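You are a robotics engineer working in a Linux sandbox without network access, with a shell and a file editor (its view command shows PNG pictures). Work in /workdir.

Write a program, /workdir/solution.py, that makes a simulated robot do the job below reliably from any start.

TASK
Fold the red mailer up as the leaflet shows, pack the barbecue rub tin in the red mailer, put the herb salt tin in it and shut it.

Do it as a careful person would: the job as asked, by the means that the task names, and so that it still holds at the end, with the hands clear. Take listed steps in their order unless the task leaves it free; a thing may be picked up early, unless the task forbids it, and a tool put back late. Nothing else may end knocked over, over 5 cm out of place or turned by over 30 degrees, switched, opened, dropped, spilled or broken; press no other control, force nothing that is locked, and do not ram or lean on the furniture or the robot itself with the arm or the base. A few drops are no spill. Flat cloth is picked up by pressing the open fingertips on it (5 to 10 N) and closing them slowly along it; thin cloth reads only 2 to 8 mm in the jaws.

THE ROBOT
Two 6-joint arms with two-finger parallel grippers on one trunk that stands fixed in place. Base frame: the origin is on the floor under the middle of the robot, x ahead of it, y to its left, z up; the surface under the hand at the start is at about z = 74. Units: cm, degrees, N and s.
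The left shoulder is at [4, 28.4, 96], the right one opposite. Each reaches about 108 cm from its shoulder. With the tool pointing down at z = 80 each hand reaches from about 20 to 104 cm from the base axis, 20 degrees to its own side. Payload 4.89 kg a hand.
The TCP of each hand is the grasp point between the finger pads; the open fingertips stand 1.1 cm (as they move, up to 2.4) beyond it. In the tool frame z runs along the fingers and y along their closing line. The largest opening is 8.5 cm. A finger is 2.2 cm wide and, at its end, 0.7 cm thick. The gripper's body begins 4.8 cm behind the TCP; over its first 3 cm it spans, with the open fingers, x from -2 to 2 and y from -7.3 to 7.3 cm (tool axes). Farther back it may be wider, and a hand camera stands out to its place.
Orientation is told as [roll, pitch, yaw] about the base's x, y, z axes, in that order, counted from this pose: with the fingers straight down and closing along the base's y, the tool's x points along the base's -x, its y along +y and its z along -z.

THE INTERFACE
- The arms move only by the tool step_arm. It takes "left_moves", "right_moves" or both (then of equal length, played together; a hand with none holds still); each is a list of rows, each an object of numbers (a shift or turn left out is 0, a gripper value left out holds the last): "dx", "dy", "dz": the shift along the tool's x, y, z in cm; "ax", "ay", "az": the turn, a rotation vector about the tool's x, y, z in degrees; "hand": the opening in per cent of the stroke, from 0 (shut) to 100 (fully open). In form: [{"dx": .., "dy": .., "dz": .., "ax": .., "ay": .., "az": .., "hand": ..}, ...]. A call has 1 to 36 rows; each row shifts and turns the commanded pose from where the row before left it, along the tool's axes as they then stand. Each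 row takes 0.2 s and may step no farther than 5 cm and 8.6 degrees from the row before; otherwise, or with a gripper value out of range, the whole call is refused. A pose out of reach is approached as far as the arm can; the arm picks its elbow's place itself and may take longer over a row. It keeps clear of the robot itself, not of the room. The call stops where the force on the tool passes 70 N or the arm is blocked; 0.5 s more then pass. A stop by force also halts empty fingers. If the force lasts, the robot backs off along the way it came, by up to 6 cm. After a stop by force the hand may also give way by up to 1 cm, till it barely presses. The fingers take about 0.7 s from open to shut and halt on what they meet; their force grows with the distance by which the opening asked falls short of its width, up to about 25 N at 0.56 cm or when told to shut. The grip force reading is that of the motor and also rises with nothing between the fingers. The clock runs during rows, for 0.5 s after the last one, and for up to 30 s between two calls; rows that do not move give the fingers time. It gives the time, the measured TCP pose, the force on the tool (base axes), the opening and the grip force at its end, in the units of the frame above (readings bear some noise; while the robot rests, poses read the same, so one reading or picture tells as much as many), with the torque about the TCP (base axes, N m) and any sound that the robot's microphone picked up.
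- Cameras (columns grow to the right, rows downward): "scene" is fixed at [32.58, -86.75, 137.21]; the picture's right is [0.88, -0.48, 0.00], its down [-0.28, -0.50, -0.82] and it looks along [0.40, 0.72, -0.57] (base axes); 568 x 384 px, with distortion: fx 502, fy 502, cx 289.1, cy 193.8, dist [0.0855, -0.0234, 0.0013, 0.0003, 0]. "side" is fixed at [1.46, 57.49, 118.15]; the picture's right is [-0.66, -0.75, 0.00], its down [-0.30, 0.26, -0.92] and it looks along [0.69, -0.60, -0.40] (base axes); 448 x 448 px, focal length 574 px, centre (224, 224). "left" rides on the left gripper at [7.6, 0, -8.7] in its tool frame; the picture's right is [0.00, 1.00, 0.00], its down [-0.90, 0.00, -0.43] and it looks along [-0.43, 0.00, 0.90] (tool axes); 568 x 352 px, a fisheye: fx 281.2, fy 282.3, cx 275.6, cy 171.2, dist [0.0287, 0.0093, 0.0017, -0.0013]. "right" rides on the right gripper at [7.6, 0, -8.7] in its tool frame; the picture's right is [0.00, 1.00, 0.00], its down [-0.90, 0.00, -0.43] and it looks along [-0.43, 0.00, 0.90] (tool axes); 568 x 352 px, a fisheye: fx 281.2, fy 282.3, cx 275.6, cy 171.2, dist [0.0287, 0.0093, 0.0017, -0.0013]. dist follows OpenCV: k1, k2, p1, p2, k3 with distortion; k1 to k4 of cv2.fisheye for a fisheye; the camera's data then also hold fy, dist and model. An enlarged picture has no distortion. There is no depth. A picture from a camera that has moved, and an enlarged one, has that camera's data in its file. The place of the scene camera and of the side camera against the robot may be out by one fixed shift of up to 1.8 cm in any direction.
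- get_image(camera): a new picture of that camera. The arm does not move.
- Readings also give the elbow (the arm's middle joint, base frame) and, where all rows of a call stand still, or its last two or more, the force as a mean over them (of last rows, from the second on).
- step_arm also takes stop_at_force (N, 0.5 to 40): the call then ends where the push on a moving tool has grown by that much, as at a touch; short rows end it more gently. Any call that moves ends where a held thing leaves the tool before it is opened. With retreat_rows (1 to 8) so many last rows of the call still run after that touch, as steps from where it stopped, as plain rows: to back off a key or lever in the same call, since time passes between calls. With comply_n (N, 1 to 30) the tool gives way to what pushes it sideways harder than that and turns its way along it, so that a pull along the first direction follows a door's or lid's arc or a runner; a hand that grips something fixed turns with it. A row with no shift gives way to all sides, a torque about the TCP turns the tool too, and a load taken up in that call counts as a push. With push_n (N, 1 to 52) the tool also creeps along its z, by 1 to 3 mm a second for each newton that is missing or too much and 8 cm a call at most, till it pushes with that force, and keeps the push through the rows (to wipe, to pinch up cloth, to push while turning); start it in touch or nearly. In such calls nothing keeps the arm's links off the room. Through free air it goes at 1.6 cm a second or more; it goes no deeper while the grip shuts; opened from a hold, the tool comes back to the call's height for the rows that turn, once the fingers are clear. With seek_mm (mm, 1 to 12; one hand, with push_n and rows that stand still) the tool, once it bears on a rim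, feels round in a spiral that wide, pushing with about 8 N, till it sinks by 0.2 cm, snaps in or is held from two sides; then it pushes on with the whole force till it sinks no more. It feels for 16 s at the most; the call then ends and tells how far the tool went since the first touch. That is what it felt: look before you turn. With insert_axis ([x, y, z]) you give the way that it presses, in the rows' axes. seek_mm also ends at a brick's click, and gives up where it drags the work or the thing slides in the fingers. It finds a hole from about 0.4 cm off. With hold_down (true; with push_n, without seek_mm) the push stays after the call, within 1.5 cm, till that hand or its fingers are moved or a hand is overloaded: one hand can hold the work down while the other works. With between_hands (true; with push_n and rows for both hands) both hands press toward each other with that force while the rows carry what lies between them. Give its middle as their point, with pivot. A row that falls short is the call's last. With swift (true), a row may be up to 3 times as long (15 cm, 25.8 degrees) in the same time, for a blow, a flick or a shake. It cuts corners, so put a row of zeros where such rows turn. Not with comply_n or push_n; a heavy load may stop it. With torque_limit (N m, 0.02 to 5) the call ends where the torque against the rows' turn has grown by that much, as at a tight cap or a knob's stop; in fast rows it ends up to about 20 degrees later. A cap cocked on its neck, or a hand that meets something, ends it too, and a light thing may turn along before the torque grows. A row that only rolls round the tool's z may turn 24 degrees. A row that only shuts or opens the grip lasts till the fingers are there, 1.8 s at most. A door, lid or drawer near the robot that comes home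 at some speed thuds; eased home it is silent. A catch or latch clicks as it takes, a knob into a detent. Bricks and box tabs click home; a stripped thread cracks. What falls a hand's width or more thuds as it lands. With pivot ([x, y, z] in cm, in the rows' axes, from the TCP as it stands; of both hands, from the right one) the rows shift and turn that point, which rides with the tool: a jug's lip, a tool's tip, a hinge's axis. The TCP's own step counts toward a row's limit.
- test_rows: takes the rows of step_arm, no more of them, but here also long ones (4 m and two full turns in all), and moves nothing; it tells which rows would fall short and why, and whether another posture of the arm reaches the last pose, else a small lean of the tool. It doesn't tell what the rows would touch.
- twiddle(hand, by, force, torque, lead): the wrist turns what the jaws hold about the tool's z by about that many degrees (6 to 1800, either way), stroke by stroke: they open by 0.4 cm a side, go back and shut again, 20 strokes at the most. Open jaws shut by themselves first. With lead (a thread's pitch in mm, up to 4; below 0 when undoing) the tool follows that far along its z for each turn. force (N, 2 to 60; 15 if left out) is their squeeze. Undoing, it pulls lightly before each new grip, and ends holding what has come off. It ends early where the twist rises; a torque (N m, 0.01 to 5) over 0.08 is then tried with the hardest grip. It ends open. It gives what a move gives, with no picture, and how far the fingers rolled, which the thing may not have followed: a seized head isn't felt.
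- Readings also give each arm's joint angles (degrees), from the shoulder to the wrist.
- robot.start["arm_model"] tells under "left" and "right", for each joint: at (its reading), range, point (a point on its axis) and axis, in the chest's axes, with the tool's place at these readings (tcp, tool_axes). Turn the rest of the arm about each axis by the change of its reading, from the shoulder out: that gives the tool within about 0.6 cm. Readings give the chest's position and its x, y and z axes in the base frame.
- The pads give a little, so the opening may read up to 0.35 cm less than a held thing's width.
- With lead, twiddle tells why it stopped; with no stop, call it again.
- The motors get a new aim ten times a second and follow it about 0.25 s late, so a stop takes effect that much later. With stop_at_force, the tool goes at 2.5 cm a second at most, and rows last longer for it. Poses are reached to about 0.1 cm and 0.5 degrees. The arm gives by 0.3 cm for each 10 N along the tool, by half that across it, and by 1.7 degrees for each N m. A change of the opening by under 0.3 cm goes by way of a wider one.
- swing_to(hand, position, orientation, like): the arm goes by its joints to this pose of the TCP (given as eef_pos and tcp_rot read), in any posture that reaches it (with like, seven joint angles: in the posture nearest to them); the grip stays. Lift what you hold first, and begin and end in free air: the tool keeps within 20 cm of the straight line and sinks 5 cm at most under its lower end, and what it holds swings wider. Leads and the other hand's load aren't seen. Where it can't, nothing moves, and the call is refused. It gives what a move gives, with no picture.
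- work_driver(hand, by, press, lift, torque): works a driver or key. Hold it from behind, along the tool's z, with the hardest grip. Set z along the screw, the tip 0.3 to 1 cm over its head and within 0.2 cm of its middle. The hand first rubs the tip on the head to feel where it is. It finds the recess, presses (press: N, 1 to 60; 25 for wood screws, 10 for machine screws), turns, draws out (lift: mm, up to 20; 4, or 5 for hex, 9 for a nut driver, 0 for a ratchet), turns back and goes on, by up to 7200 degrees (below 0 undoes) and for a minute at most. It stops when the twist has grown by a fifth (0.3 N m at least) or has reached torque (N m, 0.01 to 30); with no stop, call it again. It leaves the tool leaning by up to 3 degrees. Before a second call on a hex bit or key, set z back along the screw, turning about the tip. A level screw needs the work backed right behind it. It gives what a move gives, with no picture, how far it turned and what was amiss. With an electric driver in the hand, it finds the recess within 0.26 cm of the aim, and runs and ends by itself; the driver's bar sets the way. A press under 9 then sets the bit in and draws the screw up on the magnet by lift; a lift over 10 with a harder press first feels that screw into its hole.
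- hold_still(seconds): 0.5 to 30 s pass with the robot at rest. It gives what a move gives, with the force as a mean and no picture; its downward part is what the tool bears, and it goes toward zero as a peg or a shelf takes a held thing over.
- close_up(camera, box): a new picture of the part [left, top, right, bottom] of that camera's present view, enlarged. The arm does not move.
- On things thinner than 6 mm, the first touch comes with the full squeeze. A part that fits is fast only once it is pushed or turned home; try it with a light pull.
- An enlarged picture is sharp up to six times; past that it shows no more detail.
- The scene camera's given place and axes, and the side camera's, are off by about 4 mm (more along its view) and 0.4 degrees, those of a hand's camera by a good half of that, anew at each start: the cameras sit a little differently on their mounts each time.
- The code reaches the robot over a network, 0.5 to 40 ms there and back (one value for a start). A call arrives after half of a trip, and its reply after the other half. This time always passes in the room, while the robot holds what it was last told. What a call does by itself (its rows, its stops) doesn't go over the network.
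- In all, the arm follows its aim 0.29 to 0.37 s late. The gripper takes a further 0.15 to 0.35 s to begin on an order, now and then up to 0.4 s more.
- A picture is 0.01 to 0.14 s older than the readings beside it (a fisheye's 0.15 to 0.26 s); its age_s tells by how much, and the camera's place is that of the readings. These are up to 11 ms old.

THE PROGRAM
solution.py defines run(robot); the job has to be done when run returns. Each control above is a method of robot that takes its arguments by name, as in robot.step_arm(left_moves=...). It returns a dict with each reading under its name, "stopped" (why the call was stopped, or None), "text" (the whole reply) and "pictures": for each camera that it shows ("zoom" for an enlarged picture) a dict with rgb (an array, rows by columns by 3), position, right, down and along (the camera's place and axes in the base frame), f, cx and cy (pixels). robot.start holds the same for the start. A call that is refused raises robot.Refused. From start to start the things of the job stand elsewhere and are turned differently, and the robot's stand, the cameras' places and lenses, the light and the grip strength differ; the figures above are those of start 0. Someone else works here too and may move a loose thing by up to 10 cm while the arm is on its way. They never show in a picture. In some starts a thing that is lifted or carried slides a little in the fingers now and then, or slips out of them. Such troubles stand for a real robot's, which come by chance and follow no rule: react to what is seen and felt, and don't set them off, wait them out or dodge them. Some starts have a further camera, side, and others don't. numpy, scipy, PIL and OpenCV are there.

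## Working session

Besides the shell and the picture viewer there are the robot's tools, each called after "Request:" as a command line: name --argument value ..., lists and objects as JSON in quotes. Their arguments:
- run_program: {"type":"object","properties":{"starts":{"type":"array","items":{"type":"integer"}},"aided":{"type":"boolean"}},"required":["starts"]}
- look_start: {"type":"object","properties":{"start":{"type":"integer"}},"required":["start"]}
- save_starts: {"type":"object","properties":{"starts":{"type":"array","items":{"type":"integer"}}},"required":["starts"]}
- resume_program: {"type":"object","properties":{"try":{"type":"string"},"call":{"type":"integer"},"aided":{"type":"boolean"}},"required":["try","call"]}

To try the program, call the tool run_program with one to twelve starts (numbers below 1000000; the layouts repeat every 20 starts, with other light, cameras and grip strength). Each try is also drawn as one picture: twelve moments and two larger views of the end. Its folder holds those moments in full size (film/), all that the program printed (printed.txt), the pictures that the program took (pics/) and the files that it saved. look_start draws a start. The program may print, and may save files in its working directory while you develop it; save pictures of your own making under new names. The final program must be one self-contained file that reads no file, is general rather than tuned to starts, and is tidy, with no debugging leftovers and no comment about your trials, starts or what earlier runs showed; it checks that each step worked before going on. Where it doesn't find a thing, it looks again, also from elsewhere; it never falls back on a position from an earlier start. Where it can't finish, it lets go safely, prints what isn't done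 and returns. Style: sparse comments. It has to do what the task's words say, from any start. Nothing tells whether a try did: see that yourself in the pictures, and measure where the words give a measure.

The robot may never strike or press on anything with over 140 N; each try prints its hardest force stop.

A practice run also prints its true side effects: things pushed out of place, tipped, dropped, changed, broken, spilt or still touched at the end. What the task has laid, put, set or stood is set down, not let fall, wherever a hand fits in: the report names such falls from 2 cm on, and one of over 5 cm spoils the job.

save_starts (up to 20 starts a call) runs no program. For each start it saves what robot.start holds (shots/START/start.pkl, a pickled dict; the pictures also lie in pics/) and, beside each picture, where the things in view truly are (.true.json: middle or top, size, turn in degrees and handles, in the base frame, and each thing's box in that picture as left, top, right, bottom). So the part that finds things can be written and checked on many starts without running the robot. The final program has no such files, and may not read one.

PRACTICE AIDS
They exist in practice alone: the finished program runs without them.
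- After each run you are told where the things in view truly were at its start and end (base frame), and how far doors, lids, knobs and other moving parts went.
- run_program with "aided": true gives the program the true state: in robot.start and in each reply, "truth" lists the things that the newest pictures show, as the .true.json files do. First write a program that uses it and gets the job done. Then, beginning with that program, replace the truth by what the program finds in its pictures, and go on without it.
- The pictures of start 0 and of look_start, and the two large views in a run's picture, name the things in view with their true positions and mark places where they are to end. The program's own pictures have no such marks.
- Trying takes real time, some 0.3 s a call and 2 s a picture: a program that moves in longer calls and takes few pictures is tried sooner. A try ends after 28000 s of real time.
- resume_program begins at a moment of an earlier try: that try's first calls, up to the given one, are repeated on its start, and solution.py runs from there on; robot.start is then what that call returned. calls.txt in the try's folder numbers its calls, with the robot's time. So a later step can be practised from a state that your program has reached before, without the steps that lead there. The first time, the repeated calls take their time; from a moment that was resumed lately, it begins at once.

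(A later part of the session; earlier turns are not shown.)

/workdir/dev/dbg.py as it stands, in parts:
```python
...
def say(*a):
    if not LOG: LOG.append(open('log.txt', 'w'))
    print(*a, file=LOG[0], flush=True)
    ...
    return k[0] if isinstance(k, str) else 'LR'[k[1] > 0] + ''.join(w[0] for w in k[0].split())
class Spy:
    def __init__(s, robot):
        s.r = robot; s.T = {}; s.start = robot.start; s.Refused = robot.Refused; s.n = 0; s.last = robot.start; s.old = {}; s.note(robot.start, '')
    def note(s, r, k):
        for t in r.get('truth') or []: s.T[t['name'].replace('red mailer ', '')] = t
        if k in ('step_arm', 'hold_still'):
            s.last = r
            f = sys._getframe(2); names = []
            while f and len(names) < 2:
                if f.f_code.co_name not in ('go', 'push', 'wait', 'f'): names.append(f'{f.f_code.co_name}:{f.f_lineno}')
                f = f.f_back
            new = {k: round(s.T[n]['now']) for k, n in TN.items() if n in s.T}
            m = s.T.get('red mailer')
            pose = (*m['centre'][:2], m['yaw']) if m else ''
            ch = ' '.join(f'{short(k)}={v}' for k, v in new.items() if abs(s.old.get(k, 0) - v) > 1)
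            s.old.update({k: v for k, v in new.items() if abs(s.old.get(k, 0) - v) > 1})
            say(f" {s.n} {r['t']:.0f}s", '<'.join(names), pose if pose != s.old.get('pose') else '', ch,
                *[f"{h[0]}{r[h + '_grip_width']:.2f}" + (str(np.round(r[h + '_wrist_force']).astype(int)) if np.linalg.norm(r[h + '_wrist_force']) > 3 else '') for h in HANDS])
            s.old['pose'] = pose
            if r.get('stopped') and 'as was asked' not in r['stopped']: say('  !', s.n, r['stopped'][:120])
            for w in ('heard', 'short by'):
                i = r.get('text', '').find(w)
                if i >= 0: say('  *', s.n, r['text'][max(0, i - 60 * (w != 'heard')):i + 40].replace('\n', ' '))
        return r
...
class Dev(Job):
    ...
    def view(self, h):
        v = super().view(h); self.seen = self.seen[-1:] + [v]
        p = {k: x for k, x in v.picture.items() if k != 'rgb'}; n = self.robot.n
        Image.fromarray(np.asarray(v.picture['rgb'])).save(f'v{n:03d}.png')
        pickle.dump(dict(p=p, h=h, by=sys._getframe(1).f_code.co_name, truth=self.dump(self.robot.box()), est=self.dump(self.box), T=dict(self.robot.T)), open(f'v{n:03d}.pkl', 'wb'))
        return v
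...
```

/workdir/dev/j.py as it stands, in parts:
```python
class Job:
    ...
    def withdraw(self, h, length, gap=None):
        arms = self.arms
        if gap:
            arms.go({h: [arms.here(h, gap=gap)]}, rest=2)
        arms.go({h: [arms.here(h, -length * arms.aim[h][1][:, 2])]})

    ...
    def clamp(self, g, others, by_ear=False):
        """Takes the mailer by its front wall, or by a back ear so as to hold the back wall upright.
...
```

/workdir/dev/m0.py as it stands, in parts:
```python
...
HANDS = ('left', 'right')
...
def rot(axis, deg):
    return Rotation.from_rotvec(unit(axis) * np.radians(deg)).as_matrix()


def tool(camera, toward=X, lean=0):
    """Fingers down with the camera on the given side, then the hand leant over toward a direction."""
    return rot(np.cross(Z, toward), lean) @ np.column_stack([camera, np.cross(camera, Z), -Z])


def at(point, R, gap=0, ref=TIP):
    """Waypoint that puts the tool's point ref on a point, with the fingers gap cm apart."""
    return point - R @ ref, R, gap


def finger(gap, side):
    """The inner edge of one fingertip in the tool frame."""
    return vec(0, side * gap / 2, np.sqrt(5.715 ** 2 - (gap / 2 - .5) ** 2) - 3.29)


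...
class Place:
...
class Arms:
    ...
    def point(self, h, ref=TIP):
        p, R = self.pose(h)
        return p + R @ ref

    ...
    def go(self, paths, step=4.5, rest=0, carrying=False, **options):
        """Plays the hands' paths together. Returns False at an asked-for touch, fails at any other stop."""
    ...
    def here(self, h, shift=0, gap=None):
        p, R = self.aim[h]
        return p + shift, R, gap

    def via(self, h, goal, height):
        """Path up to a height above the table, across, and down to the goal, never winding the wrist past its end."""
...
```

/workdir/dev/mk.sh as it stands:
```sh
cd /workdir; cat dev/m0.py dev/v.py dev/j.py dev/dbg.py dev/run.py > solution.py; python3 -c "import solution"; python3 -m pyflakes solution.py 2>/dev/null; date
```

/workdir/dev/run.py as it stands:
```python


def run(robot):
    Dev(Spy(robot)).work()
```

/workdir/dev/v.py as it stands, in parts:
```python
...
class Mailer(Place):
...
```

```bash
cd /workdir && for s in 2 7; do echo == $s; sed -n '/## lock the left/,$p' runs/033_start$s/log.txt | cut -c1-170 | head -42; done
```

```text
== 2
## lock the left side wall
 196 412s approach:491<clamp:711   l0.01 r3.47
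# 197 moved? False 0.18 0.005
 198 413s clamp:712<side_wall:732   l0.01 r3.47
 199 415s pinch:505<clamp:713   l0.01 r0.30
 200 417s clamp:717<side_wall:732 (52.3, -0.1, -90.0) b=92 l0.01 r0.30[2 0 6]
 201 418s side_wall:733<act:1047 (52.2, -0.1, -90.0) Ro=6 l0.01 r0.30[ 2 -1  7]
 202 419s side_wall:734<act:1047 (52.2, -0.2, -91.0) Lo=7 Lt=7 Li=6 l0.01[1 3 2] r0.30[ 1 -1  5]
 203 420s side_wall:735<act:1047 (52.2, -0.1, -90.0) Lo=16 Lt=9 Li=8 Ro=1 l0.01 r0.30[-2 -2  8]
 204 423s side_wall:737<act:1047  Lo=90 Lt=31 Li=12 l0.01[0 4 1] r0.30[-1 -1  8]
 205 425s side_wall:738<act:1047  Lt=20 Li=6 l5.50 r0.30[-1 -2  7]
 206 428s side_wall:739<act:1047  Lt=66 Li=51 l5.68 r0.30[ 0 -1  9]
 207 430s side_wall:740<act:1047 (52.1, -0.1, -90.0) Li=75 l3.58 r0.30[1 2 8]
 208 432s side_wall:741<act:1047  Li=92 l3.57 r0.30[0 1 7]
 209 434s side_wall:744<act:1047  Li=113 l0.93 r0.30[ 0 -1  8]
 210 436s side_wall:745<act:1047   l0.95[-1 -3  0] r0.30[-1 -1  8]
 211 438s side_wall:746<act:1047   l0.95[ 1 -1 22] r0.30[1 1 6]
 212 439s side_wall:744<act:1047  Lt=70 Li=111 l0.92[ 0 -2  2] r0.30
  ! 212 stopped in row 2 (left hand): the held thing left the tool; the commanded pose is now the measured one
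 213 441s side_wall:744<act:1047 (52.1, 0.0, -90.0)  l0.92 r0.30
 214 443s side_wall:745<act:1047 (52.1, -0.1, -90.0)  l1.00 r0.30
 215 445s side_wall:746<act:1047   l1.00[ 0 -1 23] r0.30
 216 446s side_wall:744<act:1047 (52.1, 0.0, -90.0) Lt=64 Li=116 l0.93 r0.30
  ! 216 stopped in row 2 (left hand): the held thing left the tool; the commanded pose is now the measured one
 217 448s side_wall:744<act:1047 (52.2, 0.0, -90.0)  l0.94[-2  0 -3] r0.32
 218 450s side_wall:745<act:1047   l0.94 r0.32
 219 452s side_wall:746<act:1047 (52.1, -0.1, -90.0) Lt=68 Li=112 l0.94[-2  3 22] r0.29
 220 455s side_wall:752<act:1047  Lt=64 Li=104 l3.00 r0.29
 221 456s side_wall:753<act:1047 (52.5, 0.2, -92.0) Lo=52 Lt=39 Li=69 Rbe=88 l2.98 r0.29
 222 458s withdraw:515<side_wall:754  b=79 l2.98 r2.99
 223 460s withdraw:516<side_wall:754   l2.98 r2.99
 224 463s views_from:429<look:467   l0.00 r0.03
# 226 look 1.9s mis 0.018 [52.38  0.  ] -91.5 err [-0.12 -0.2 ] 0.5 f=92(88) b=75(79) l=-17(-25) t=-5(2) Lfe=90(90) Lbe=91(89) Lo=50(52) Lt=54(39) Li=48(69) Rfe=90(90) Rb
## lock the left side wall
 227 468s approach:491<clamp:711   l0.00 r3.49
# 228 moved? False 0.28 0.005
 229 469s clamp:712<side_wall:732   l0.00 r3.49
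 230 471s pinch:505<clamp:713 (52.5, 0.1, -92.0)  l0.00 r0.26
 231 473s clamp:717<side_wall:732 (52.6, 0.1, -93.0) b=92 l0.00 r0.26[1 1 7]
 232 474s side_wall:733<act:1047 (52.5, 0.0, -93.0) Ro=6 l0.00 r0.26[ 2 -1  6]
 233 475s side_wall:734<act:1047   l0.00 r0.26[ 0 -1  5]
 234 476s side_wall:735<act:1047 (52.5, 0.1, -93.0) Ro=1 l0.00 r0.26[1 0 5]
== 7
## lock the left side wall
 170 364s approach:491<clamp:711   l0.00 r3.49
# 171 moved? False 0.28 0.004
 172 366s clamp:712<side_wall:732   l0.00 r3.49
 173 368s pinch:505<clamp:713   l0.00 r0.28
 174 369s clamp:717<side_wall:732  b=92 l0.00 r0.28
 175 370s side_wall:733<act:1047 (59.4, 0.0, -91.0) Ro=4 l0.00 r0.28
 176 371s side_wall:734<act:1047 (59.4, -0.1, -91.0) Lo=7 Lt=6 Li=6 l0.00[0 3 2] r0.28[ 1 -3  0]
 177 373s side_wall:735<act:1047 (59.4, 0.2, -91.0) Lo=16 Lt=8 Ro=1 l0.00 r0.28
 178 376s side_wall:737<act:1047 (59.4, 0.0, -91.0) Lo=90 Lt=29 Li=12 l0.00[0 4 1] r0.32[ 1 -3 -1]
 179 377s side_wall:738<act:1047 (59.1, 0.0, -90.0) Lt=19 Li=6 l5.48 r0.27
 180 380s side_wall:739<act:1047 (59.0, 0.0, -89.0) Lt=70 Li=48 l5.52 r0.27
 181 382s side_wall:740<act:1047 (59.0, 0.0, -90.0) Lo=87 Lt=79 Li=60 l3.57 r0.27
 182 384s side_wall:741<act:1047 (59.1, 0.0, -90.0) Lt=77 Li=81 l3.50 r0.27
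 183 386s side_wall:744<act:1047 (59.2, 0.0, -90.0) Lo=90 Lt=69 Li=111 l0.93 r0.27
 184 387s side_wall:745<act:1047   l0.93 r0.27[ 1 -2  2]
 185 389s side_wall:746<act:1047   l0.94[-2  1 21] r0.27
 186 392s side_wall:744<act:1047 (59.2, 0.1, -90.0)  l0.91[ 0 -3 11] r0.27
 187 394s side_wall:745<act:1047   l0.91[ 2 -2 10] r0.27
 188 396s side_wall:746<act:1047 (59.1, 0.1, -90.0)  l0.91[-2  0 26] r0.27
 189 397s side_wall:744<act:1047 (59.2, 0.1, -90.0)  l0.91 r0.27
  ! 189 stopped in row 2 (left hand): the held thing left the tool; the commanded pose is now the measured one
 190 398s side_wall:744<act:1047 (59.3, 0.2, -91.0)  l0.91[-1  0 -3] r0.27[2 0 3]
 191 400s side_wall:745<act:1047 (59.2, 0.2, -91.0)  l0.98 r0.27
 192 402s side_wall:746<act:1047 (59.3, 0.2, -91.0)  l0.98[-2  3 21] r0.27
 193 404s side_wall:752<act:1047  Li=101 l3.03 r0.27
 194 406s side_wall:753<act:1047 (59.4, 0.3, -92.0) Lo=51 Lt=42 Li=67 Rbe=88 l3.03 r0.27
 195 407s withdraw:515<side_wall:754  b=80 l3.03 r2.99
 196 408s withdraw:516<side_wall:754  l=-25 l3.03 r2.99
 197 411s views_from:429<look:467   l0.00 r0.00
# 199 look 1.4s mis 0.018 [59.44  0.31] -92.1 err [0.04 0.01] -0.1 f=90(87) b=78(80) l=-23(-25) t=3(2) Lfe=90(89) Lbe=94(89) Lo=52(51) Lt=52(42) Li=51(67) Rfe=90(90) Rbe=
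## lock the left side wall
 200 416s approach:491<clamp:711   l0.00 r3.48
# 201 moved? False 0.12 0.002
 202 418s clamp:712<side_wall:732   l0.00 r3.48
 203 420s pinch:505<clamp:713 (59.5, 0.3, -92.0) Rbe=90 l0.00 r0.27
 204 421s clamp:717<side_wall:732 (59.6, 0.4, -92.0) b=92 l0.00 r0.27[ 1 -1  3]
 205 422s side_wall:733<act:1047 (59.7, 0.3, -93.0) Ro=5 l0.00 r0.27[0 2 4]
 206 424s side_wall:734<act:1047   l0.00 r0.27[0 2 3]
 207 424s side_wall:735<act:1047  Ro=1 l0.00 r0.27[-1  0  3]
 208 427s side_wall:737<act:1047   l0.00 r0.27
 209 428s side_wall:738<act:1047  Lfe=83 Lo=32 Lt=49 Li=77 l5.57 r0.27[1 0 3]
```

```bash
cd /workdir && for s in 4 3; do echo == $s; sed -n '/## fold the tuck/,$p' runs/033_start$s/log.txt | cut -c1-190 | head -8; done; for s in 3 4 10 17; do echo == $s; awk '/## lock the/{p=1} /## pack/{p=0} p' runs/033_start$s/log.txt | grep -E 'side_wall:7(39|4[0-6])|heard|##' | sed 's/<act:1047//; s/side_wall://' | cut -c1-120 | head -19; done
```

```text
== 4
## fold the tuck
 309 634s approach:491<tuck:876   l0.00 r6.09
  * 309  row 11 (row 11: joint 3 at its end (1 is at the shoulder); short by 2.0 cm and 7.0 degrees) left jo
## FAILED Failed('a hand fell short of its goal')
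 310 635s views_from:429<look:467   l0.00 r6.09
  * 310 n: row 1 (row 1: joint 3 at its end (1 is at the shoulder); short by 1.0 cm and 0.0 degrees) left jo
# 310 look 0.0s mis 0.039 [64.   -0.88] -90.6 err [ 0.3  -0.18] -0.6 f=90(90) b=93(90) l=-23(-21) t=-7(-3) Lfe=90(90) Lbe=97(90) Lw=89(88) Lo=92(90) Lt=90(80) Li=90(99) Rfe=90(90) Rbe=94(90)
== 3
## fold the tuck
 265 560s approach:491<tuck:876   l0.00 r5.96
  * 265  row 11 (row 11: joint 3 at its end (1 is at the shoulder); short by 1.1 cm and 5.0 degrees) left jo
## FAILED Failed('a hand fell short of its goal')
 266 564s views_from:429<look:467   l0.00 r0.00
# 268 look 1.8s mis 0.038 [57.62  0.06] -89.1 err [ 0.33 -0.14] -0.1 f=104(90) b=90(88) l=-23(-21) t=-16(-14) Lfe=90(90) Lbe=95(90) Lw=89(89) Lo=91(90) Lt=90(80) Li=90(99) Rfe=90(90) Rbe=92(
## fold the tuck
 269 569s approach:491<tuck:876   l0.00 r6.07
== 3
## lock the left side wall
 164 354s 739  Lt=66 Li=53 l5.59 r0.30[2 0 4]
 165 355s 740 (57.5, 0.1, -90.0) Lo=88 Lt=73 Li=68 l3.46 r0.30[1 2 4]
 166 357s 741  Lt=77 Li=82 l3.50[1 2 5] r0.30
 167 360s 744  Lo=90 Lt=71 Li=109 l0.92 r0.30
 168 361s 745 (57.5, 0.1, -91.0)  l0.99 r0.30[ 1 -2  3]
 169 363s 746  Lt=80 Li=100 l0.99[-2  4 20] r0.30[ 2 -1  3]
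  * 169 heard: click, click
## lock the right side wall
 186 393s 739 (57.5, 0.2, -90.0) Rt=99 Ri=15 l0.26 r5.52
 187 395s 740 (57.4, 0.0, -91.0) Ri=37 l0.32 r3.58
 188 396s 741 (57.4, 0.1, -91.0) Ri=58 l0.29 r3.58
 189 399s 744 (57.5, 0.1, -91.0) Rt=77 Ri=103 l0.33[ 1 -3 -2] r0.90[-2  2  6]
 190 401s 745 (57.5, 0.1, -90.0) Rt=80 Ri=100 l0.33 r0.97[1 3 6]
  * 190 heard: click, click
 191 403s 746  Rt=85 Ri=96 l0.33[ 1 -3 -2] r0.97[-2  0 22]
== 4
## lock the left side wall
 188 395s 739  Lt=71 Li=47 l5.64 r0.29
 189 396s 740  Lo=87 Lt=75 Li=65 l3.65 r0.32
 190 398s 741  Lt=77 Li=80 l3.57 r0.29
 191 401s 744 (64.2, -0.7, -90.0) Lo=90 Lt=70 Li=111 l0.90 r0.30
 192 402s 745   l0.90 r0.30
 193 404s 746 (64.1, -0.7, -90.0) Lt=80 Li=100 l0.94[-1  2 17] r0.28
  * 193 heard: click, click
## lock the right side wall
 210 434s 739 (63.9, -0.6, -90.0) Rt=99 Ri=15 l0.31 r5.57
 211 436s 740 (63.9, -0.8, -91.0) Ri=38 l0.31[ 0 -3  1] r3.60[0 3 2]
 212 437s 741 (63.9, -0.7, -91.0) Ri=58 l0.31 r3.60
 213 440s 744  Rt=71 Ri=109 l0.31 r0.93[1 1 4]
 214 441s 745  Rt=76 Ri=105 l0.31 r0.96[1 2 2]
 215 443s 746  Rt=85 Ri=95 l0.31 r0.96[-2  0 19]
  * 215 heard: click, click
== 10
## lock the left side wall
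 175 380s 739 (57.3, 0.1, -92.0) Lt=68 Li=49 l5.89[-1  2  3] r0.33
 176 381s 740 (57.2, 0.2, -92.0) Li=74 l3.49 r0.29
 177 383s 741 (57.3, 0.2, -92.0) Lt=74 Li=85 Rbe=88 l3.53 r0.29
 178 385s 744  Lt=69 Li=111 l0.96[-1 -3  0] r0.32
 179 387s 745 (57.4, 0.2, -92.0)  l1.01 r0.26
 180 389s 746 (57.3, 0.2, -93.0)  l1.01[ 0  3 23] r0.26
 181 390s 744 (57.4, 0.2, -92.0)  l1.01 r0.26
 182 392s 744   l0.95[1 1 4] r0.26
 183 393s 745   l0.98[-1  0  4] r0.26
 184 395s 746 (57.3, 0.2, -93.0)  l0.98[-1  0 24] r0.26
 185 396s 744 (57.4, 0.2, -92.0) Lt=66 Li=114 l0.97 r0.26
 186 398s 744   l0.97[-2  0 -2] r0.26
 187 399s 745 (57.4, 0.3, -93.0)  l1.03 r0.26
 188 401s 746 (57.4, 0.2, -93.0) Lt=68 Li=112 l1.03[-2  0 22] r0.26
## lock the left side wall
 206 432s 739 (58.0, 0.0, -96.0) Lfe=99 Lbe=103 Lo=52 Li=73 l6.09[0 4 6] r0.35
 207 434s 740 (58.0, 0.1, -96.0) Lfe=96 Lbe=97 l4.21[0 4 6] r0.35[ 0 -3  0]
 208 436s 741 (57.6, -0.2, -94.0) Lfe=86 Lbe=89 Lo=48 Lt=57 Li=63 Rbe=91 l4.42[-2  2  4] r0.29
== 17
## lock the left side wall
 227 468s 739  Lt=66 Li=52 l5.51 r0.31[2 0 5]
 228 469s 740 (56.4, -0.3, -90.0) Lo=88 Lt=73 Li=68 l3.52 r0.31[1 0 6]
 229 471s 741  Li=84 l3.53 r0.31[2 0 6]
 230 474s 744  Lo=90 Lt=69 Li=111 l0.96 r0.31[ 0 -1  5]
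 231 475s 745   l0.96 r0.31[ 1 -1  5]
 232 477s 746   l0.96[ 0  3 22] r0.31[ 1 -1  5]
 233 478s 744   l0.96[-1 -1  3] r0.31
 234 480s 744   l0.96 r0.31
 235 481s 745   l0.96 r0.31
 236 483s 746   l0.96[-5  3 22] r0.31
 237 484s 744 (56.5, -0.3, -91.0) Lt=66 Li=114 l0.96[-3  2 -1] r0.31
 238 486s 744 (56.4, -0.2, -90.0)  l0.96 r0.31
 239 487s 745   l1.00 r0.31
 240 489s 746 (56.5, -0.3, -91.0) Lt=68 Li=112 l0.94[ 0  0 20] r0.31[ 2 -2  1]
## lock the left side wall
 258 522s 739 (56.5, -0.4, -92.0) Lfe=94 Lbe=93 Lo=50 Li=74 l6.04[0 5 5] r0.30[ 0 -2  6]
 259 524s 740 (56.5, -0.4, -91.0)  l4.17[0 4 5] r0.30[ 0 -2  5]
 260 526s 741 (56.0, -0.6, -89.0) Lfe=85 Lbe=89 Lo=46 Lt=83 Li=35 Rbe=92 l4.85[12  3 37] r0.30[-2 -1  4]
```

```bash
cd /workdir && cat dev/kin.py | head -70; python3 - <<'E'
import pickle
d=pickle.load(open('runs/033_start4/v275.pkl','rb')) if __import__('os').path.exists('runs/033_start4/v275.pkl') else None
T=d['T']
for k in ('left inner wall','left wall top','left outer wall','left back ear','left front ear','right inner wall','red mailer','inside'):
    print(k,{a:b for a,b in T[k].items() if a not in ('box','name')})
E
```

```text
import numpy as np, pickle
from scipy.spatial.transform import Rotation as Rot
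AM=pickle.load(open('/workdir/shots/0/start.pkl','rb'))['arm_model']
J=[0,1,3,4,5,6]
def fk(h,q):
    m=AM[h]; R=np.eye(3); t=np.array([0,0,96.]); pts=[];ax=[]
    for j,a in zip(J,q):
        p=np.array(m['point'][j]); w=np.array(m['axis'][j]); w=w/np.linalg.norm(w)
        pts.append(R@p+t); ax.append(R@w)
        Q=Rot.from_rotvec(w*np.radians(a-m['at'][j])).as_matrix()
        t=t+R@(p-Q@p); R=R@Q
    return R@np.array(m['tcp'])+t,R@np.array(m['tool_axes']).T,np.array(pts),np.array(ax)
def q0(h): return np.array([AM[h]['at'][j] for j in J])
def ik(h,p,R,q):
    q=q.copy()
    for i in range(40):
        P,Q,pts,ax=fk(h,q); e=np.r_[p-P,20*Rot.from_matrix(R@Q.T).as_rotvec()]
        if np.linalg.norm(e)<.02: break
        Jm=np.vstack([np.cross(ax,P-pts).T,20*ax.T]); d=np.linalg.solve(Jm.T@Jm+.5*np.eye(6),Jm.T@e)
        q+=np.degrees(d*min(1,.2/np.abs(d).max()))
    lim=np.array([AM[h]['range'][j] for j in J])
    return q,np.linalg.norm(e),min((q-lim[:,0]).min(),(lim[:,1]-q).min())
def track(h,p,R,q=None):
    q=q0(h) if q is None else q
    P,Q,_,_=fk(h,q); rv=Rot.from_matrix(R@Q.T).as_rotvec(); n=int(max(1,np.linalg.norm(p-P)/8,np.linalg.norm(rv)/.3))
    for k in range(1,n+1): q,e,m=ik(h,P+(p-P)*k/n,Rot.from_rotvec(rv*k/n).as_matrix()@Q,q)
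    return q,e,m
left inner wall {'centre': [64.0, 9.0, 77.5], 'handles': [[64.0, 8.9, 75.1]], 'moves': 'turns', 'axis': [1.0, -0.01, 0.0], 'pivot': [64.0, 9.0, 80.6], 'now': 99.4, 'shut_open': [90.0, 0.0]}
left wall top {'centre': [64.0, 9.3, 80.5], 'moves': 'turns', 'axis': [1.0, -0.01, 0.0], 'pivot': [64.0, 9.7, 80.4], 'now': 79.9, 'shut_open': [90.0, 0.0]}
left outer wall {'centre': [64.0, 9.7, 77.3], 'moves': 'turns', 'axis': [1.0, -0.01, 0.0], 'pivot': [64.0, 9.6, 74.1], 'now': 89.6, 'shut_open': [90.0, 0.0]}
left back ear {'centre': [67.1, 9.3, 77.1], 'handles': [[65.1, 9.3, 76.7]], 'moves': 'turns', 'axis': [-0.02, 0.0, 1.0], 'pivot': [69.6, 9.3, 77.4], 'now': 89.5, 'shut_open': [90.0, 0.0]}
left front ear {'centre': [60.8, 9.3, 77.2], 'handles': [[62.8, 9.4, 76.8]], 'moves': 'turns', 'axis': [0.0, 0.0, -1.0], 'pivot': [58.3, 9.3, 77.4], 'now': 89.5, 'shut_open': [90.0, 0.0]}
right inner wall {'centre': [63.8, -10.3, 77.4], 'handles': [[63.8, -10.3, 75.1]], 'moves': 'turns', 'axis': [-1.0, 0.01, 0.0], 'pivot': [63.8, -10.4, 80.5], 'now': 94.0, 'shut_open': [90.0, 0.0]}
red mailer {'centre': [63.9, -0.7, 74.1], 'size': [20.6, 11.3, 0.3], 'yaw': -90.0, 'tilt': 0, 'foot_top_z': [74.0, 74.3]}
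inside {'top': [64.3, -0.7, 74.3], 'size': [16.2, 8.6], 'yaw': -90.0}
```

```bash
cd /workdir && cat > dev/res.py <<'E'
import sys, glob, pickle
run, call, code = sys.argv[1], int(sys.argv[2]), sys.stdin.read()
f = max(g for g in glob.glob(f'runs/{run}/s*.state') if int(g[-9:-6]) <= call)
open('dev/run.py', 'w').write(f'''

def run(robot):
    st = pickle.loads({open(f, 'rb').read()!r})
    spy = Spy(robot); spy.n = {call}
    job = self = Dev(spy); arms = job.arms
    job.mount, job.table, job.latched = st['mount'], st['table'], st['latched']
    box = job.box = Mailer(st['box']['c'], st['box']['yaw'], st['box']['angle'])
    job.tins = {{k: Place(*p) for k, p in st['tins'].items()}}
''' + ''.join('    ' + l + '\n' for l in code.splitlines()))
print(f)
E
python3 - <<'E'
s=open('/workdir/dev/dbg.py').read()
s=s.replace("new = {k: round(s.T[n]['now']) for","new = {k: round(s.T[n]['now'], 1) for")
s=s.replace("if abs(s.old.get(k, 0) - v) > 1)\n            s.old.update({k: v for k, v in new.items() if abs(s.old.get(k, 0) - v) > 1})","if abs(s.old.get(k, 0) - v) > s.fine)\n            s.old.update({k: v for k, v in new.items() if abs(s.old.get(k, 0) - v) > s.fine})")
s=s.replace("class Spy:\n","class Spy:\n    fine = 1\n")
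s=s.replace("r['text'][max(0, i - 60 * (w != 'heard')):i + 40]","r['text'][max(0, i - 200 * (w != 'heard')):i + 40]")
open('/workdir/dev/dbg.py','w').write(s)
E
python3 dev/res.py 033_start7 169 <<'E'
spy.fine = .25
for h in HANDS: self.view(h)
h, g, s = 'left', 'right', -1
out = s * box.u
low = np.sign(tool(-box.v)[:, 1] @ out)
sweep = lambda u, z, lean, gap: at(box(u * s, 2.7, z), tool(-box.v, out, lean), gap, finger(gap, low))
astride = lambda u, z, lean, gap: at(box(u * s, 2.7, z), tool(-box.v, -box.v, lean), gap)
held = self.clamp(g, {h: arms.via(h, sweep(26, 3, 45, 0), 12)}, by_ear=True)
arms.go({g: [held(3), held(6)], h: [sweep(26, .75, 45, 0)]})
arms.go({h: [sweep(21.5, .75, 45, 0), sweep(21, 2.5, 45, 0)]}, step=2)
arms.go({g: [held(3), held(0)]})
arms.go({h: [sweep(u, z, 45, 0) for u, z in ((18.5, 6), (15, 8.3), (11, 9), (8.3, 8.8))]}, step=2)
arms.go({h: [sweep(12.5, 5.5, 50, 5.5)]}, rest=2)
arms.go({h: [sweep(10.6, 4.3, lean, 5.5) for lean in (50, 41, 33, 25)]}, step=1)
p, R, _ = held(0); hinge = box(0, 5.66, .14)
def back(a):
    U = rot(box.u, a); say('back', a)
    arms.go({g: [(hinge + U @ (p - hinge), U @ R, 0)]}, rest=2)
for a in (-1, -2, -3, -4, -6, -3): back(a)
arms.go({h: [sweep(10.6, 4.3, lean, 5.5) for lean in (16, 8, 0)]}, step=1)
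arms.go({h: [astride(8.8, 3.8, 0, 5.5), astride(9, 3.6, 0, 3.5)]}, rest=2)
arms.go({h: [astride(9.1, 2.8, 18, 3.5), astride(9.2, 1.9, 37, 3.5)]}, step=1)
arms.go({h: [astride(10, 1.9, 37, 2.5), astride(10, 1.9, 37, 0)]}, rest=4)
arms.go({h: [astride(10, 1.9, 37, .75)]}, rest=3)
for a in (-1, -2, -3, -4, -6, -3): back(a)
arms.go({h: [astride(10, .7, 37, .75)]}, step=.2, stop_at_force=30); say(arms.point(h)[2])
arms.go({h: [arms.here(h, gap=3)]}, rest=2)
arms.go({h: [at(box(10 * s, 2, 11), tool(-box.v, -box.v, 30), 3)]})
self.withdraw(g, 10, 3)
try: arms.go({'right': [at(box(10, 0, 30), tool(-X)), at(box(10, 60, 40), tool(-X)), at(box(10, 0, 30), tool(-X))], 'left': [at(box(-20, 0, 30), tool(-X))]})
except Failed: pass
say(arms.now['text'][:700], arms.now['stopped'], list(arms.now))
E
sh dev/mk.sh
```

```text
runs/033_start7/s169.state
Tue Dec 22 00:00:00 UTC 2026
```

Request:
resume_program --try "033_start7" --call 169 --aided true

```text
start 7: the program crashed; ended at 360 s after 4 calls; force stops 1, the hardest at 70 N; side effects: none; picture: runs/034_start7/film.png
truly, at the start (base frame, cm): red mailer middle [61.4, 7.2, 74.1], turned 123.0 degrees; barbecue rub tin middle [87.4, 32.1, 74.9], turned 69.0 degrees; red mailer inside top [61.1, 7.0, 74.3], turned 123.0 degrees; herb salt tin middle [66.9, -26.7, 74.9], turned -6.0 degrees; red mailer left inner wall middle [72.5, -9.9, 74.1], turned to 0.0 degrees (shut 90.0, open 0.0); red mailer left wall top middle [70.6, -7.0, 74.1], turned to 0.0 degrees (shut 90.0, open 0.0); red mailer left back ear middle [60.9, -8.0, 74.1], turned to 0.0 degrees (shut 90.0, open 0.0); red mailer right front ear middle [61.9, 22.4, 74.1], turned to -0.0 degrees (shut 90.0, open 0.0); red mailer left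 outer wall middle [68.8, -4.1, 74.1], turned to -0.0 degrees (shut 90.0, open 0.0); red mailer left lid wing middle [53.0, -11.9, 74.1], turned to 0.0 degrees (shut 90.0, open 0.0); red mailer right wall top middle [52.2, 21.5, 74.1], turned to 0.0 degrees (shut 90.0, open 0.0); red mailer right inner wall middle [50.4, 24.4, 74.1], turned to 0.0 degrees (shut 90.0, open 0.0); red mailer right outer wall middle [54.1, 18.6, 74.1], turned to 0.0 degrees (shut 90.0, open 0.0); red mailer front wall middle [68.8, 12.0, 74.1], turned to 0.0 degrees (shut 90.0, open 0.0); red mailer left front ear middle [75.5, 1.4, 74.1], turned to -0.0 degrees (shut 90.0, open 0.0); mailer leaflet middle [105.1, -17.3, 87.3], turned -93.0 degrees
truly, at the end (base frame, cm): red mailer middle [66.3, 6.5, 74.2], turned 173.0 degrees; barbecue rub tin middle [74.8, 43.9, 74.9], turned 0.0 degrees; red mailer inside top [66.3, 6.1, 74.3], turned 173.0 degrees; herb salt tin middle [66.7, -44.1, 74.9], turned -1.0 degrees; red mailer lid middle [64.1, -10.9, 74.1], turned to 0.0 degrees (shut 90.0, open 0.0); red mailer right front ear middle [55.0, 16.6, 74.2], turned to 0.8 degrees (shut 90.0, open 0.0); red mailer back wall middle [65.2, -2.3, 74.2], turned to -0.0 degrees (shut 90.0, open 0.0); red mailer right lid wing middle [52.7, -9.5, 74.2], turned to 0.1 degrees (shut 90.0, open 0.0); red mailer front wall middle [67.4, 15.2, 74.1], turned to 0.0 degrees (shut 90.0, open 0.0); red mailer tuck flap middle [63.1, -19.1, 74.2], turned to 0.5 degrees (shut 90.0, open 0.0); red mailer right back ear middle [52.8, -0.6, 74.2], turned to 0.0 degrees (shut 90.0, open 0.0); red mailer left lid wing middle [75.6, -12.3, 74.2], turned to 0.1 degrees (shut 90.0, open 0.0); red mailer left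 back ear middle [77.6, -3.7, 74.2], turned to 0.2 degrees (shut 90.0, open 0.0); red mailer right outer wall middle [52.9, 8.1, 74.2], turned to 0.0 degrees (shut 90.0, open 0.0); red mailer left front ear middle [79.8, 13.5, 74.2], turned to 0.0 degrees (shut 90.0, open 0.0); red mailer right wall top middle [49.4, 8.6, 74.2], turned to 0.0 degrees (shut 90.0, open 0.0)
truly, parts that move: red mailer left inner wall turns from 90 (shut) to 0 (open) degrees: 0 at the start, 0 to 0 on the way, 0 at the end; red mailer left wall top turns from 90 (shut) to 0 (open) degrees: 0 at the start, 0 to 0.1 on the way, 0 at the end; red mailer left back ear turns from 90 (shut) to 0 (open) degrees: 0 at the start, 0 to 0.3 on the way, 0.2 at the end; red mailer right front ear turns from 90 (shut) to 0 (open) degrees: -0 at the start, -0 to 0.9 on the way, 0.8 at the end; red mailer left outer wall turns from 90 (shut) to 0 (open) degrees: -0 at the start, -0 to -0 on the way, 0 at the end; red mailer left lid wing turns from 90 (shut) to 0 (open) degrees: 0 at the start, 0 to 0.1 on the way, 0.1 at the end; red mailer right wall top turns from 90 (shut) to 0 (open) degrees: 0 at the start, 0 to 0 on the way, 0 at the end; red mailer right inner wall turns from 90 (shut) to 0 (open) degrees: 0 at the start, 0 to 0 on the way, -0 at the end
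Traceback (most recent call last):
  File "solution.py", line 1068, in run
    held = self.clamp(g, {h: arms.via(h, sweep(26, 3, 45, 0), 12)}, by_ear=True)
  File "solution.py", line 711, in clamp
    self.approach(g, {g: arms.via(g, at(point - 6 * R[:, 2], R, 3.5), 12), **others})
    ~~~~~~~~~~~~~^^^^^^^^^^^^^^^^^^^^^^^^^^^^^^^^^^^^^^^^^^^^^^^^^^^^^^^^^^^^^^^^^^^^
  File "solution.py", line 493, in approach
    raise Failed('the mailer was moved')
<run_path>.Failed: the mailer was moved
```

```bash
cd /workdir; ls dev; cat dev/mk.sh; cat dev/run.py
```

```text
cam.py
dbg.py
e1.py
e2.py
e3.py
e4.py
e5.py
e6.py
e7.py
e8.py
j.py
j_aided_ok.py
kin.py
lg.sh
lib0.py
m0.py
mk.sh
mock.py
mont.py
o1.py
o2.py
res.py
run.py
t1.py
t2.py
t3.py
v.py
cd /workdir; cat dev/m0.py dev/v.py dev/j.py dev/dbg.py dev/run.py > solution.py; python3 -c "import solution"; python3 -m pyflakes solution.py 2>/dev/null; date


def run(robot):
    st = pickle.loads(b'\x80\x04\x95\xf7\x03\x00\x00\x00\x00\x00\x00}\x94(\x8c\x03box\x94}\x94(\x8c\x01c\x94\x8c\x16numpy._core.multiarray\x94\x8c\x0c_reconstruct\x94\x93\x94\x8c\x05numpy\x94\x8c\x07ndarray\x94\x93\x94K\x00\x85\x94C\x01b\x94\x87\x94R\x94(K\x01K\x03\x85\x94h\x07\x8c\x05dtype\x94\x93\x94\x8c\x02f8\x94\x89\x88\x87\x94R\x94(K\x03\x8c\x01<\x94NNNJ\xff\xff\xff\xffJ\xff\xff\xff\xffK\x00t\x94b\x89C\x18\x00\x00\x00\x00\x00\xa0M@\x00\x00\x00\x00\x00\x00\xc0?\x00\x00\x00\x00\x00\x80R@\x94t\x94b\x8c\x03yaw\x94h\x04\x8c\x06scalar\x94\x93\x94h\x13C\x08\x00\x00\x00\x00\x00\x8cV\xc0\x94\x86\x94R\x94\x8c\x05angle\x94}\x94(\x8c\x04base\x94G\x00\x00\x00\x00\x00\x00\x00\x00\x8c\x05front\x94h\x1ah\x13C\x08\x00\x00\x00\x00\x00\xc8V@\x94\x86\x94R\x94\x8c\x04back\x94h\x1ah\x13C\x08\x00\x00\x00\x00\x00\x80S@\x94\x86\x94R\x94\x8c\x03lid\x94h\x1ah\x13C\x08\x00\x00\x00\x00\x00@9\xc0\x94\x86\x94R\x94\x8c\x04tuck\x94h\x1ah\x13C\x08\x00\x00\x00\x00\x00\x00\n@\x94\x86\x94R\x94\x8c\tfront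 ear\x94J\xff\xff\xff\xff\x86\x94h\x1ah\x13C\x08\x00\x00\x00\x00\x00\x80V@\x94\x86\x94R\x94\x8c\x08back ear\x94J\xff\xff\xff\xff\x86\x94h\x1ah\x13C\x08\x00\x00\x00\x00\x00\x98W@\x94\x86\x94R\x94\x8c\x04wing\x94J\xff\xff\xff\xff\x86\x94G\x00\x00\x00\x00\x00\x00\x00\x00\x8c\x05outer\x94J\xff\xff\xff\xff\x86\x94G\x00\x00\x00\x00\x00\x00\x00\x00\x8c\x03top\x94J\xff\xff\xff\xff\x86\x94G\x00\x00\x00\x00\x00\x00\x00\x00\x8c\x05inner\x94J\xff\xff\xff\xff\x86\x94G\x00\x00\x00\x00\x00\x00\x00\x00h1K\x01\x86\x94h\x1ah\x13C\x08\x00\x00\x00\x00\x00\x80V@\x94\x86\x94R\x94h6K\x01\x86\x94h\x1ah\x13C\x08\x00\x00\x00\x00\x00\x80V@\x94\x86\x94R\x94h;K\x01\x86\x94G\x00\x00\x00\x00\x00\x00\x00\x00h=K\x01\x86\x94G\x00\x00\x00\x00\x00\x00\x00\x00h?K\x01\x86\x94G\x00\x00\x00\x00\x00\x00\x00\x00hAK\x01\x86\x94G\x00\x00\x00\x00\x00\x00\x00\x00uu\x8c\x05mount\x94}\x94(\x8c\x04left\x94h\x06h\tK\x00\x85\x94h\x0b\x87\x94R\x94(K\x01K\x03\x85\x94h\x13\x89C\x18\xb8\x1e\x85\xebQ\xb8\xce\xbfffffff\xc6\xbf\xb8\x1e\x85\xebQ\xb8\x9e?\x94t\x94b\x8c\x05right\x94h\x06h\tK\x00\x85\x94h\x0b\x87\x94R\x94(K\x01K\x03\x85\x94h\x13\x89C\x18\n\xd7\xa3p=\n\xa7\xbf\xb8\x1e\x85\xebQ\xb8\x8e?\xcc\xcc\xcc\xcc\xcc\xcc\xcc\xbf\x94t\x94bu\x8c\x05table\x94h\x1ah\x13C\x08\x00\x00\x00\x00\x00@G@\x94\x86\x94R\x94h\x1ah\x13C\x08\x00\x00\x00\x00\x00\xc0L\xc0\x94\x86\x94R\x94h\x1ah\x13C\x08\x00\x00\x00\x00\x00\x00P@\x94\x86\x94R\x94\x87\x94\x8c\x07latched\x94\x8f\x94\x8c\x04tins\x94}\x94(\x8c\x10barbecue rub tin\x94h\x06h\tK\x00\x85\x94h\x0b\x87\x94R\x94(K\x01K\x03\x85\x94h\x13\x89C\x18\x00\x00\x00`f\xa6R@\x00\x00\x00@3\xf3E@\x00\x00\x00\x00\x00\x80R@\x94t\x94bG@f\x80\x00\x00\x00\x00\x00\x86\x94\x8c\rherb salt tin\x94h\x06h\tK\x00\x85\x94h\x0b\x87\x94R\x94(K\x01K\x03\x85\x94h\x13\x89C\x18\x00\x00\x00\xc0\xcc\xacP@\x00\x00\x00 3\xf3E\xc0\x00\x00\x00\x00\x00\x80R@\x94t\x94bG\x00\x00\x00\x00\x00\x00\x00\x00\x86\x94uu.')
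    spy = Spy(robot); spy.n = 169
    job = self = Dev(spy); arms = job.arms
    job.mount, job.table, job.latched = st['mount'], st['table'], st['latched']
    box = job.box = Mailer(st['box']['c'], st['box']['yaw'], st['box']['angle'])
    job.tins = {k: Place(*p) for k, p in st['tins'].items()}
    spy.fine = .25
    for h in HANDS: self.view(h)
    h, g, s = 'left', 'right', -1
    out = s * box.u
    low = np.sign(tool(-box.v)[:, 1] @ out)
    sweep = lambda u, z, lean, gap: at(box(u * s, 2.7, z), tool(-box.v, out, lean), gap, finger(gap, low))
    astride = lambda u, z, lean, gap: at(box(u * s, 2.7, z), tool(-box.v, -box.v, lean), gap)
    held = self.clamp(g, {h: arms.via(h, sweep(26, 3, 45, 0), 12)}, by_ear=True)
    arms.go({g: [held(3), held(6)], h: [sweep(26, .75, 45, 0)]})
    arms.go({h: [sweep(21.5, .75, 45, 0), sweep(21, 2.5, 45, 0)]}, step=2)
    arms.go({g: [held(3), held(0)]})
    arms.go({h: [sweep(u, z, 45, 0) for u, z in ((18.5, 6), (15, 8.3), (11, 9), (8.3, 8.8))]}, step=2)
    arms.go({h: [sweep(12.5, 5.5, 50, 5.5)]}, rest=2)
    arms.go({h: [sweep(10.6, 4.3, lean, 5.5) for lean in (50, 41, 33, 25)]}, step=1)
    p, R, _ = held(0); hinge = box(0, 5.66, .14)
    def back(a):
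        U = rot(box.u, a); say('back', a)
        arms.go({g: [(hinge + U @ (p - hinge), U @ R, 0)]}, rest=2)
    for a in (-1, -2, -3, -4, -6, -3): back(a)
    arms.go({h: [sweep(10.6, 4.3, lean, 5.5) for lean in (16, 8, 0)]}, step=1)
    arms.go({h: [astride(8.8, 3.8, 0, 5.5), astride(9, 3.6, 0, 3.5)]}, rest=2)
    arms.go({h: [astride(9.1, 2.8, 18, 3.5), astride(9.2, 1.9, 37, 3.5)]}, step=1)
    arms.go({h: [astride(10, 1.9, 37, 2.5), astride(10, 1.9, 37, 0)]}, rest=4)
    arms.go({h: [astride(10, 1.9, 37, .75)]}, rest=3)
    for a in (-1, -2, -3, -4, -6, -3): back(a)
    arms.go({h: [astride(10, .7, 37, .75)]}, step=.2, stop_at_force=30); say(arms.point(h)[2])
    arms.go({h: [arms.here(h, gap=3)]}, rest=2)
    arms.go({h: [at(box(10 * s, 2, 11), tool(-box.v, -box.v, 30), 3)]})
    self.withdraw(g, 10, 3)
    try: arms.go({'right': [at(box(10, 0, 30), tool(-X)), at(box(10, 60, 40), tool(-X)), at(box(10, 0, 30), tool(-X))], 'left': [at(box(-20, 0, 30), tool(-X))]})
    except Failed: pass
    say(arms.now['text'][:700], arms.now['stopped'], list(arms.now))
```

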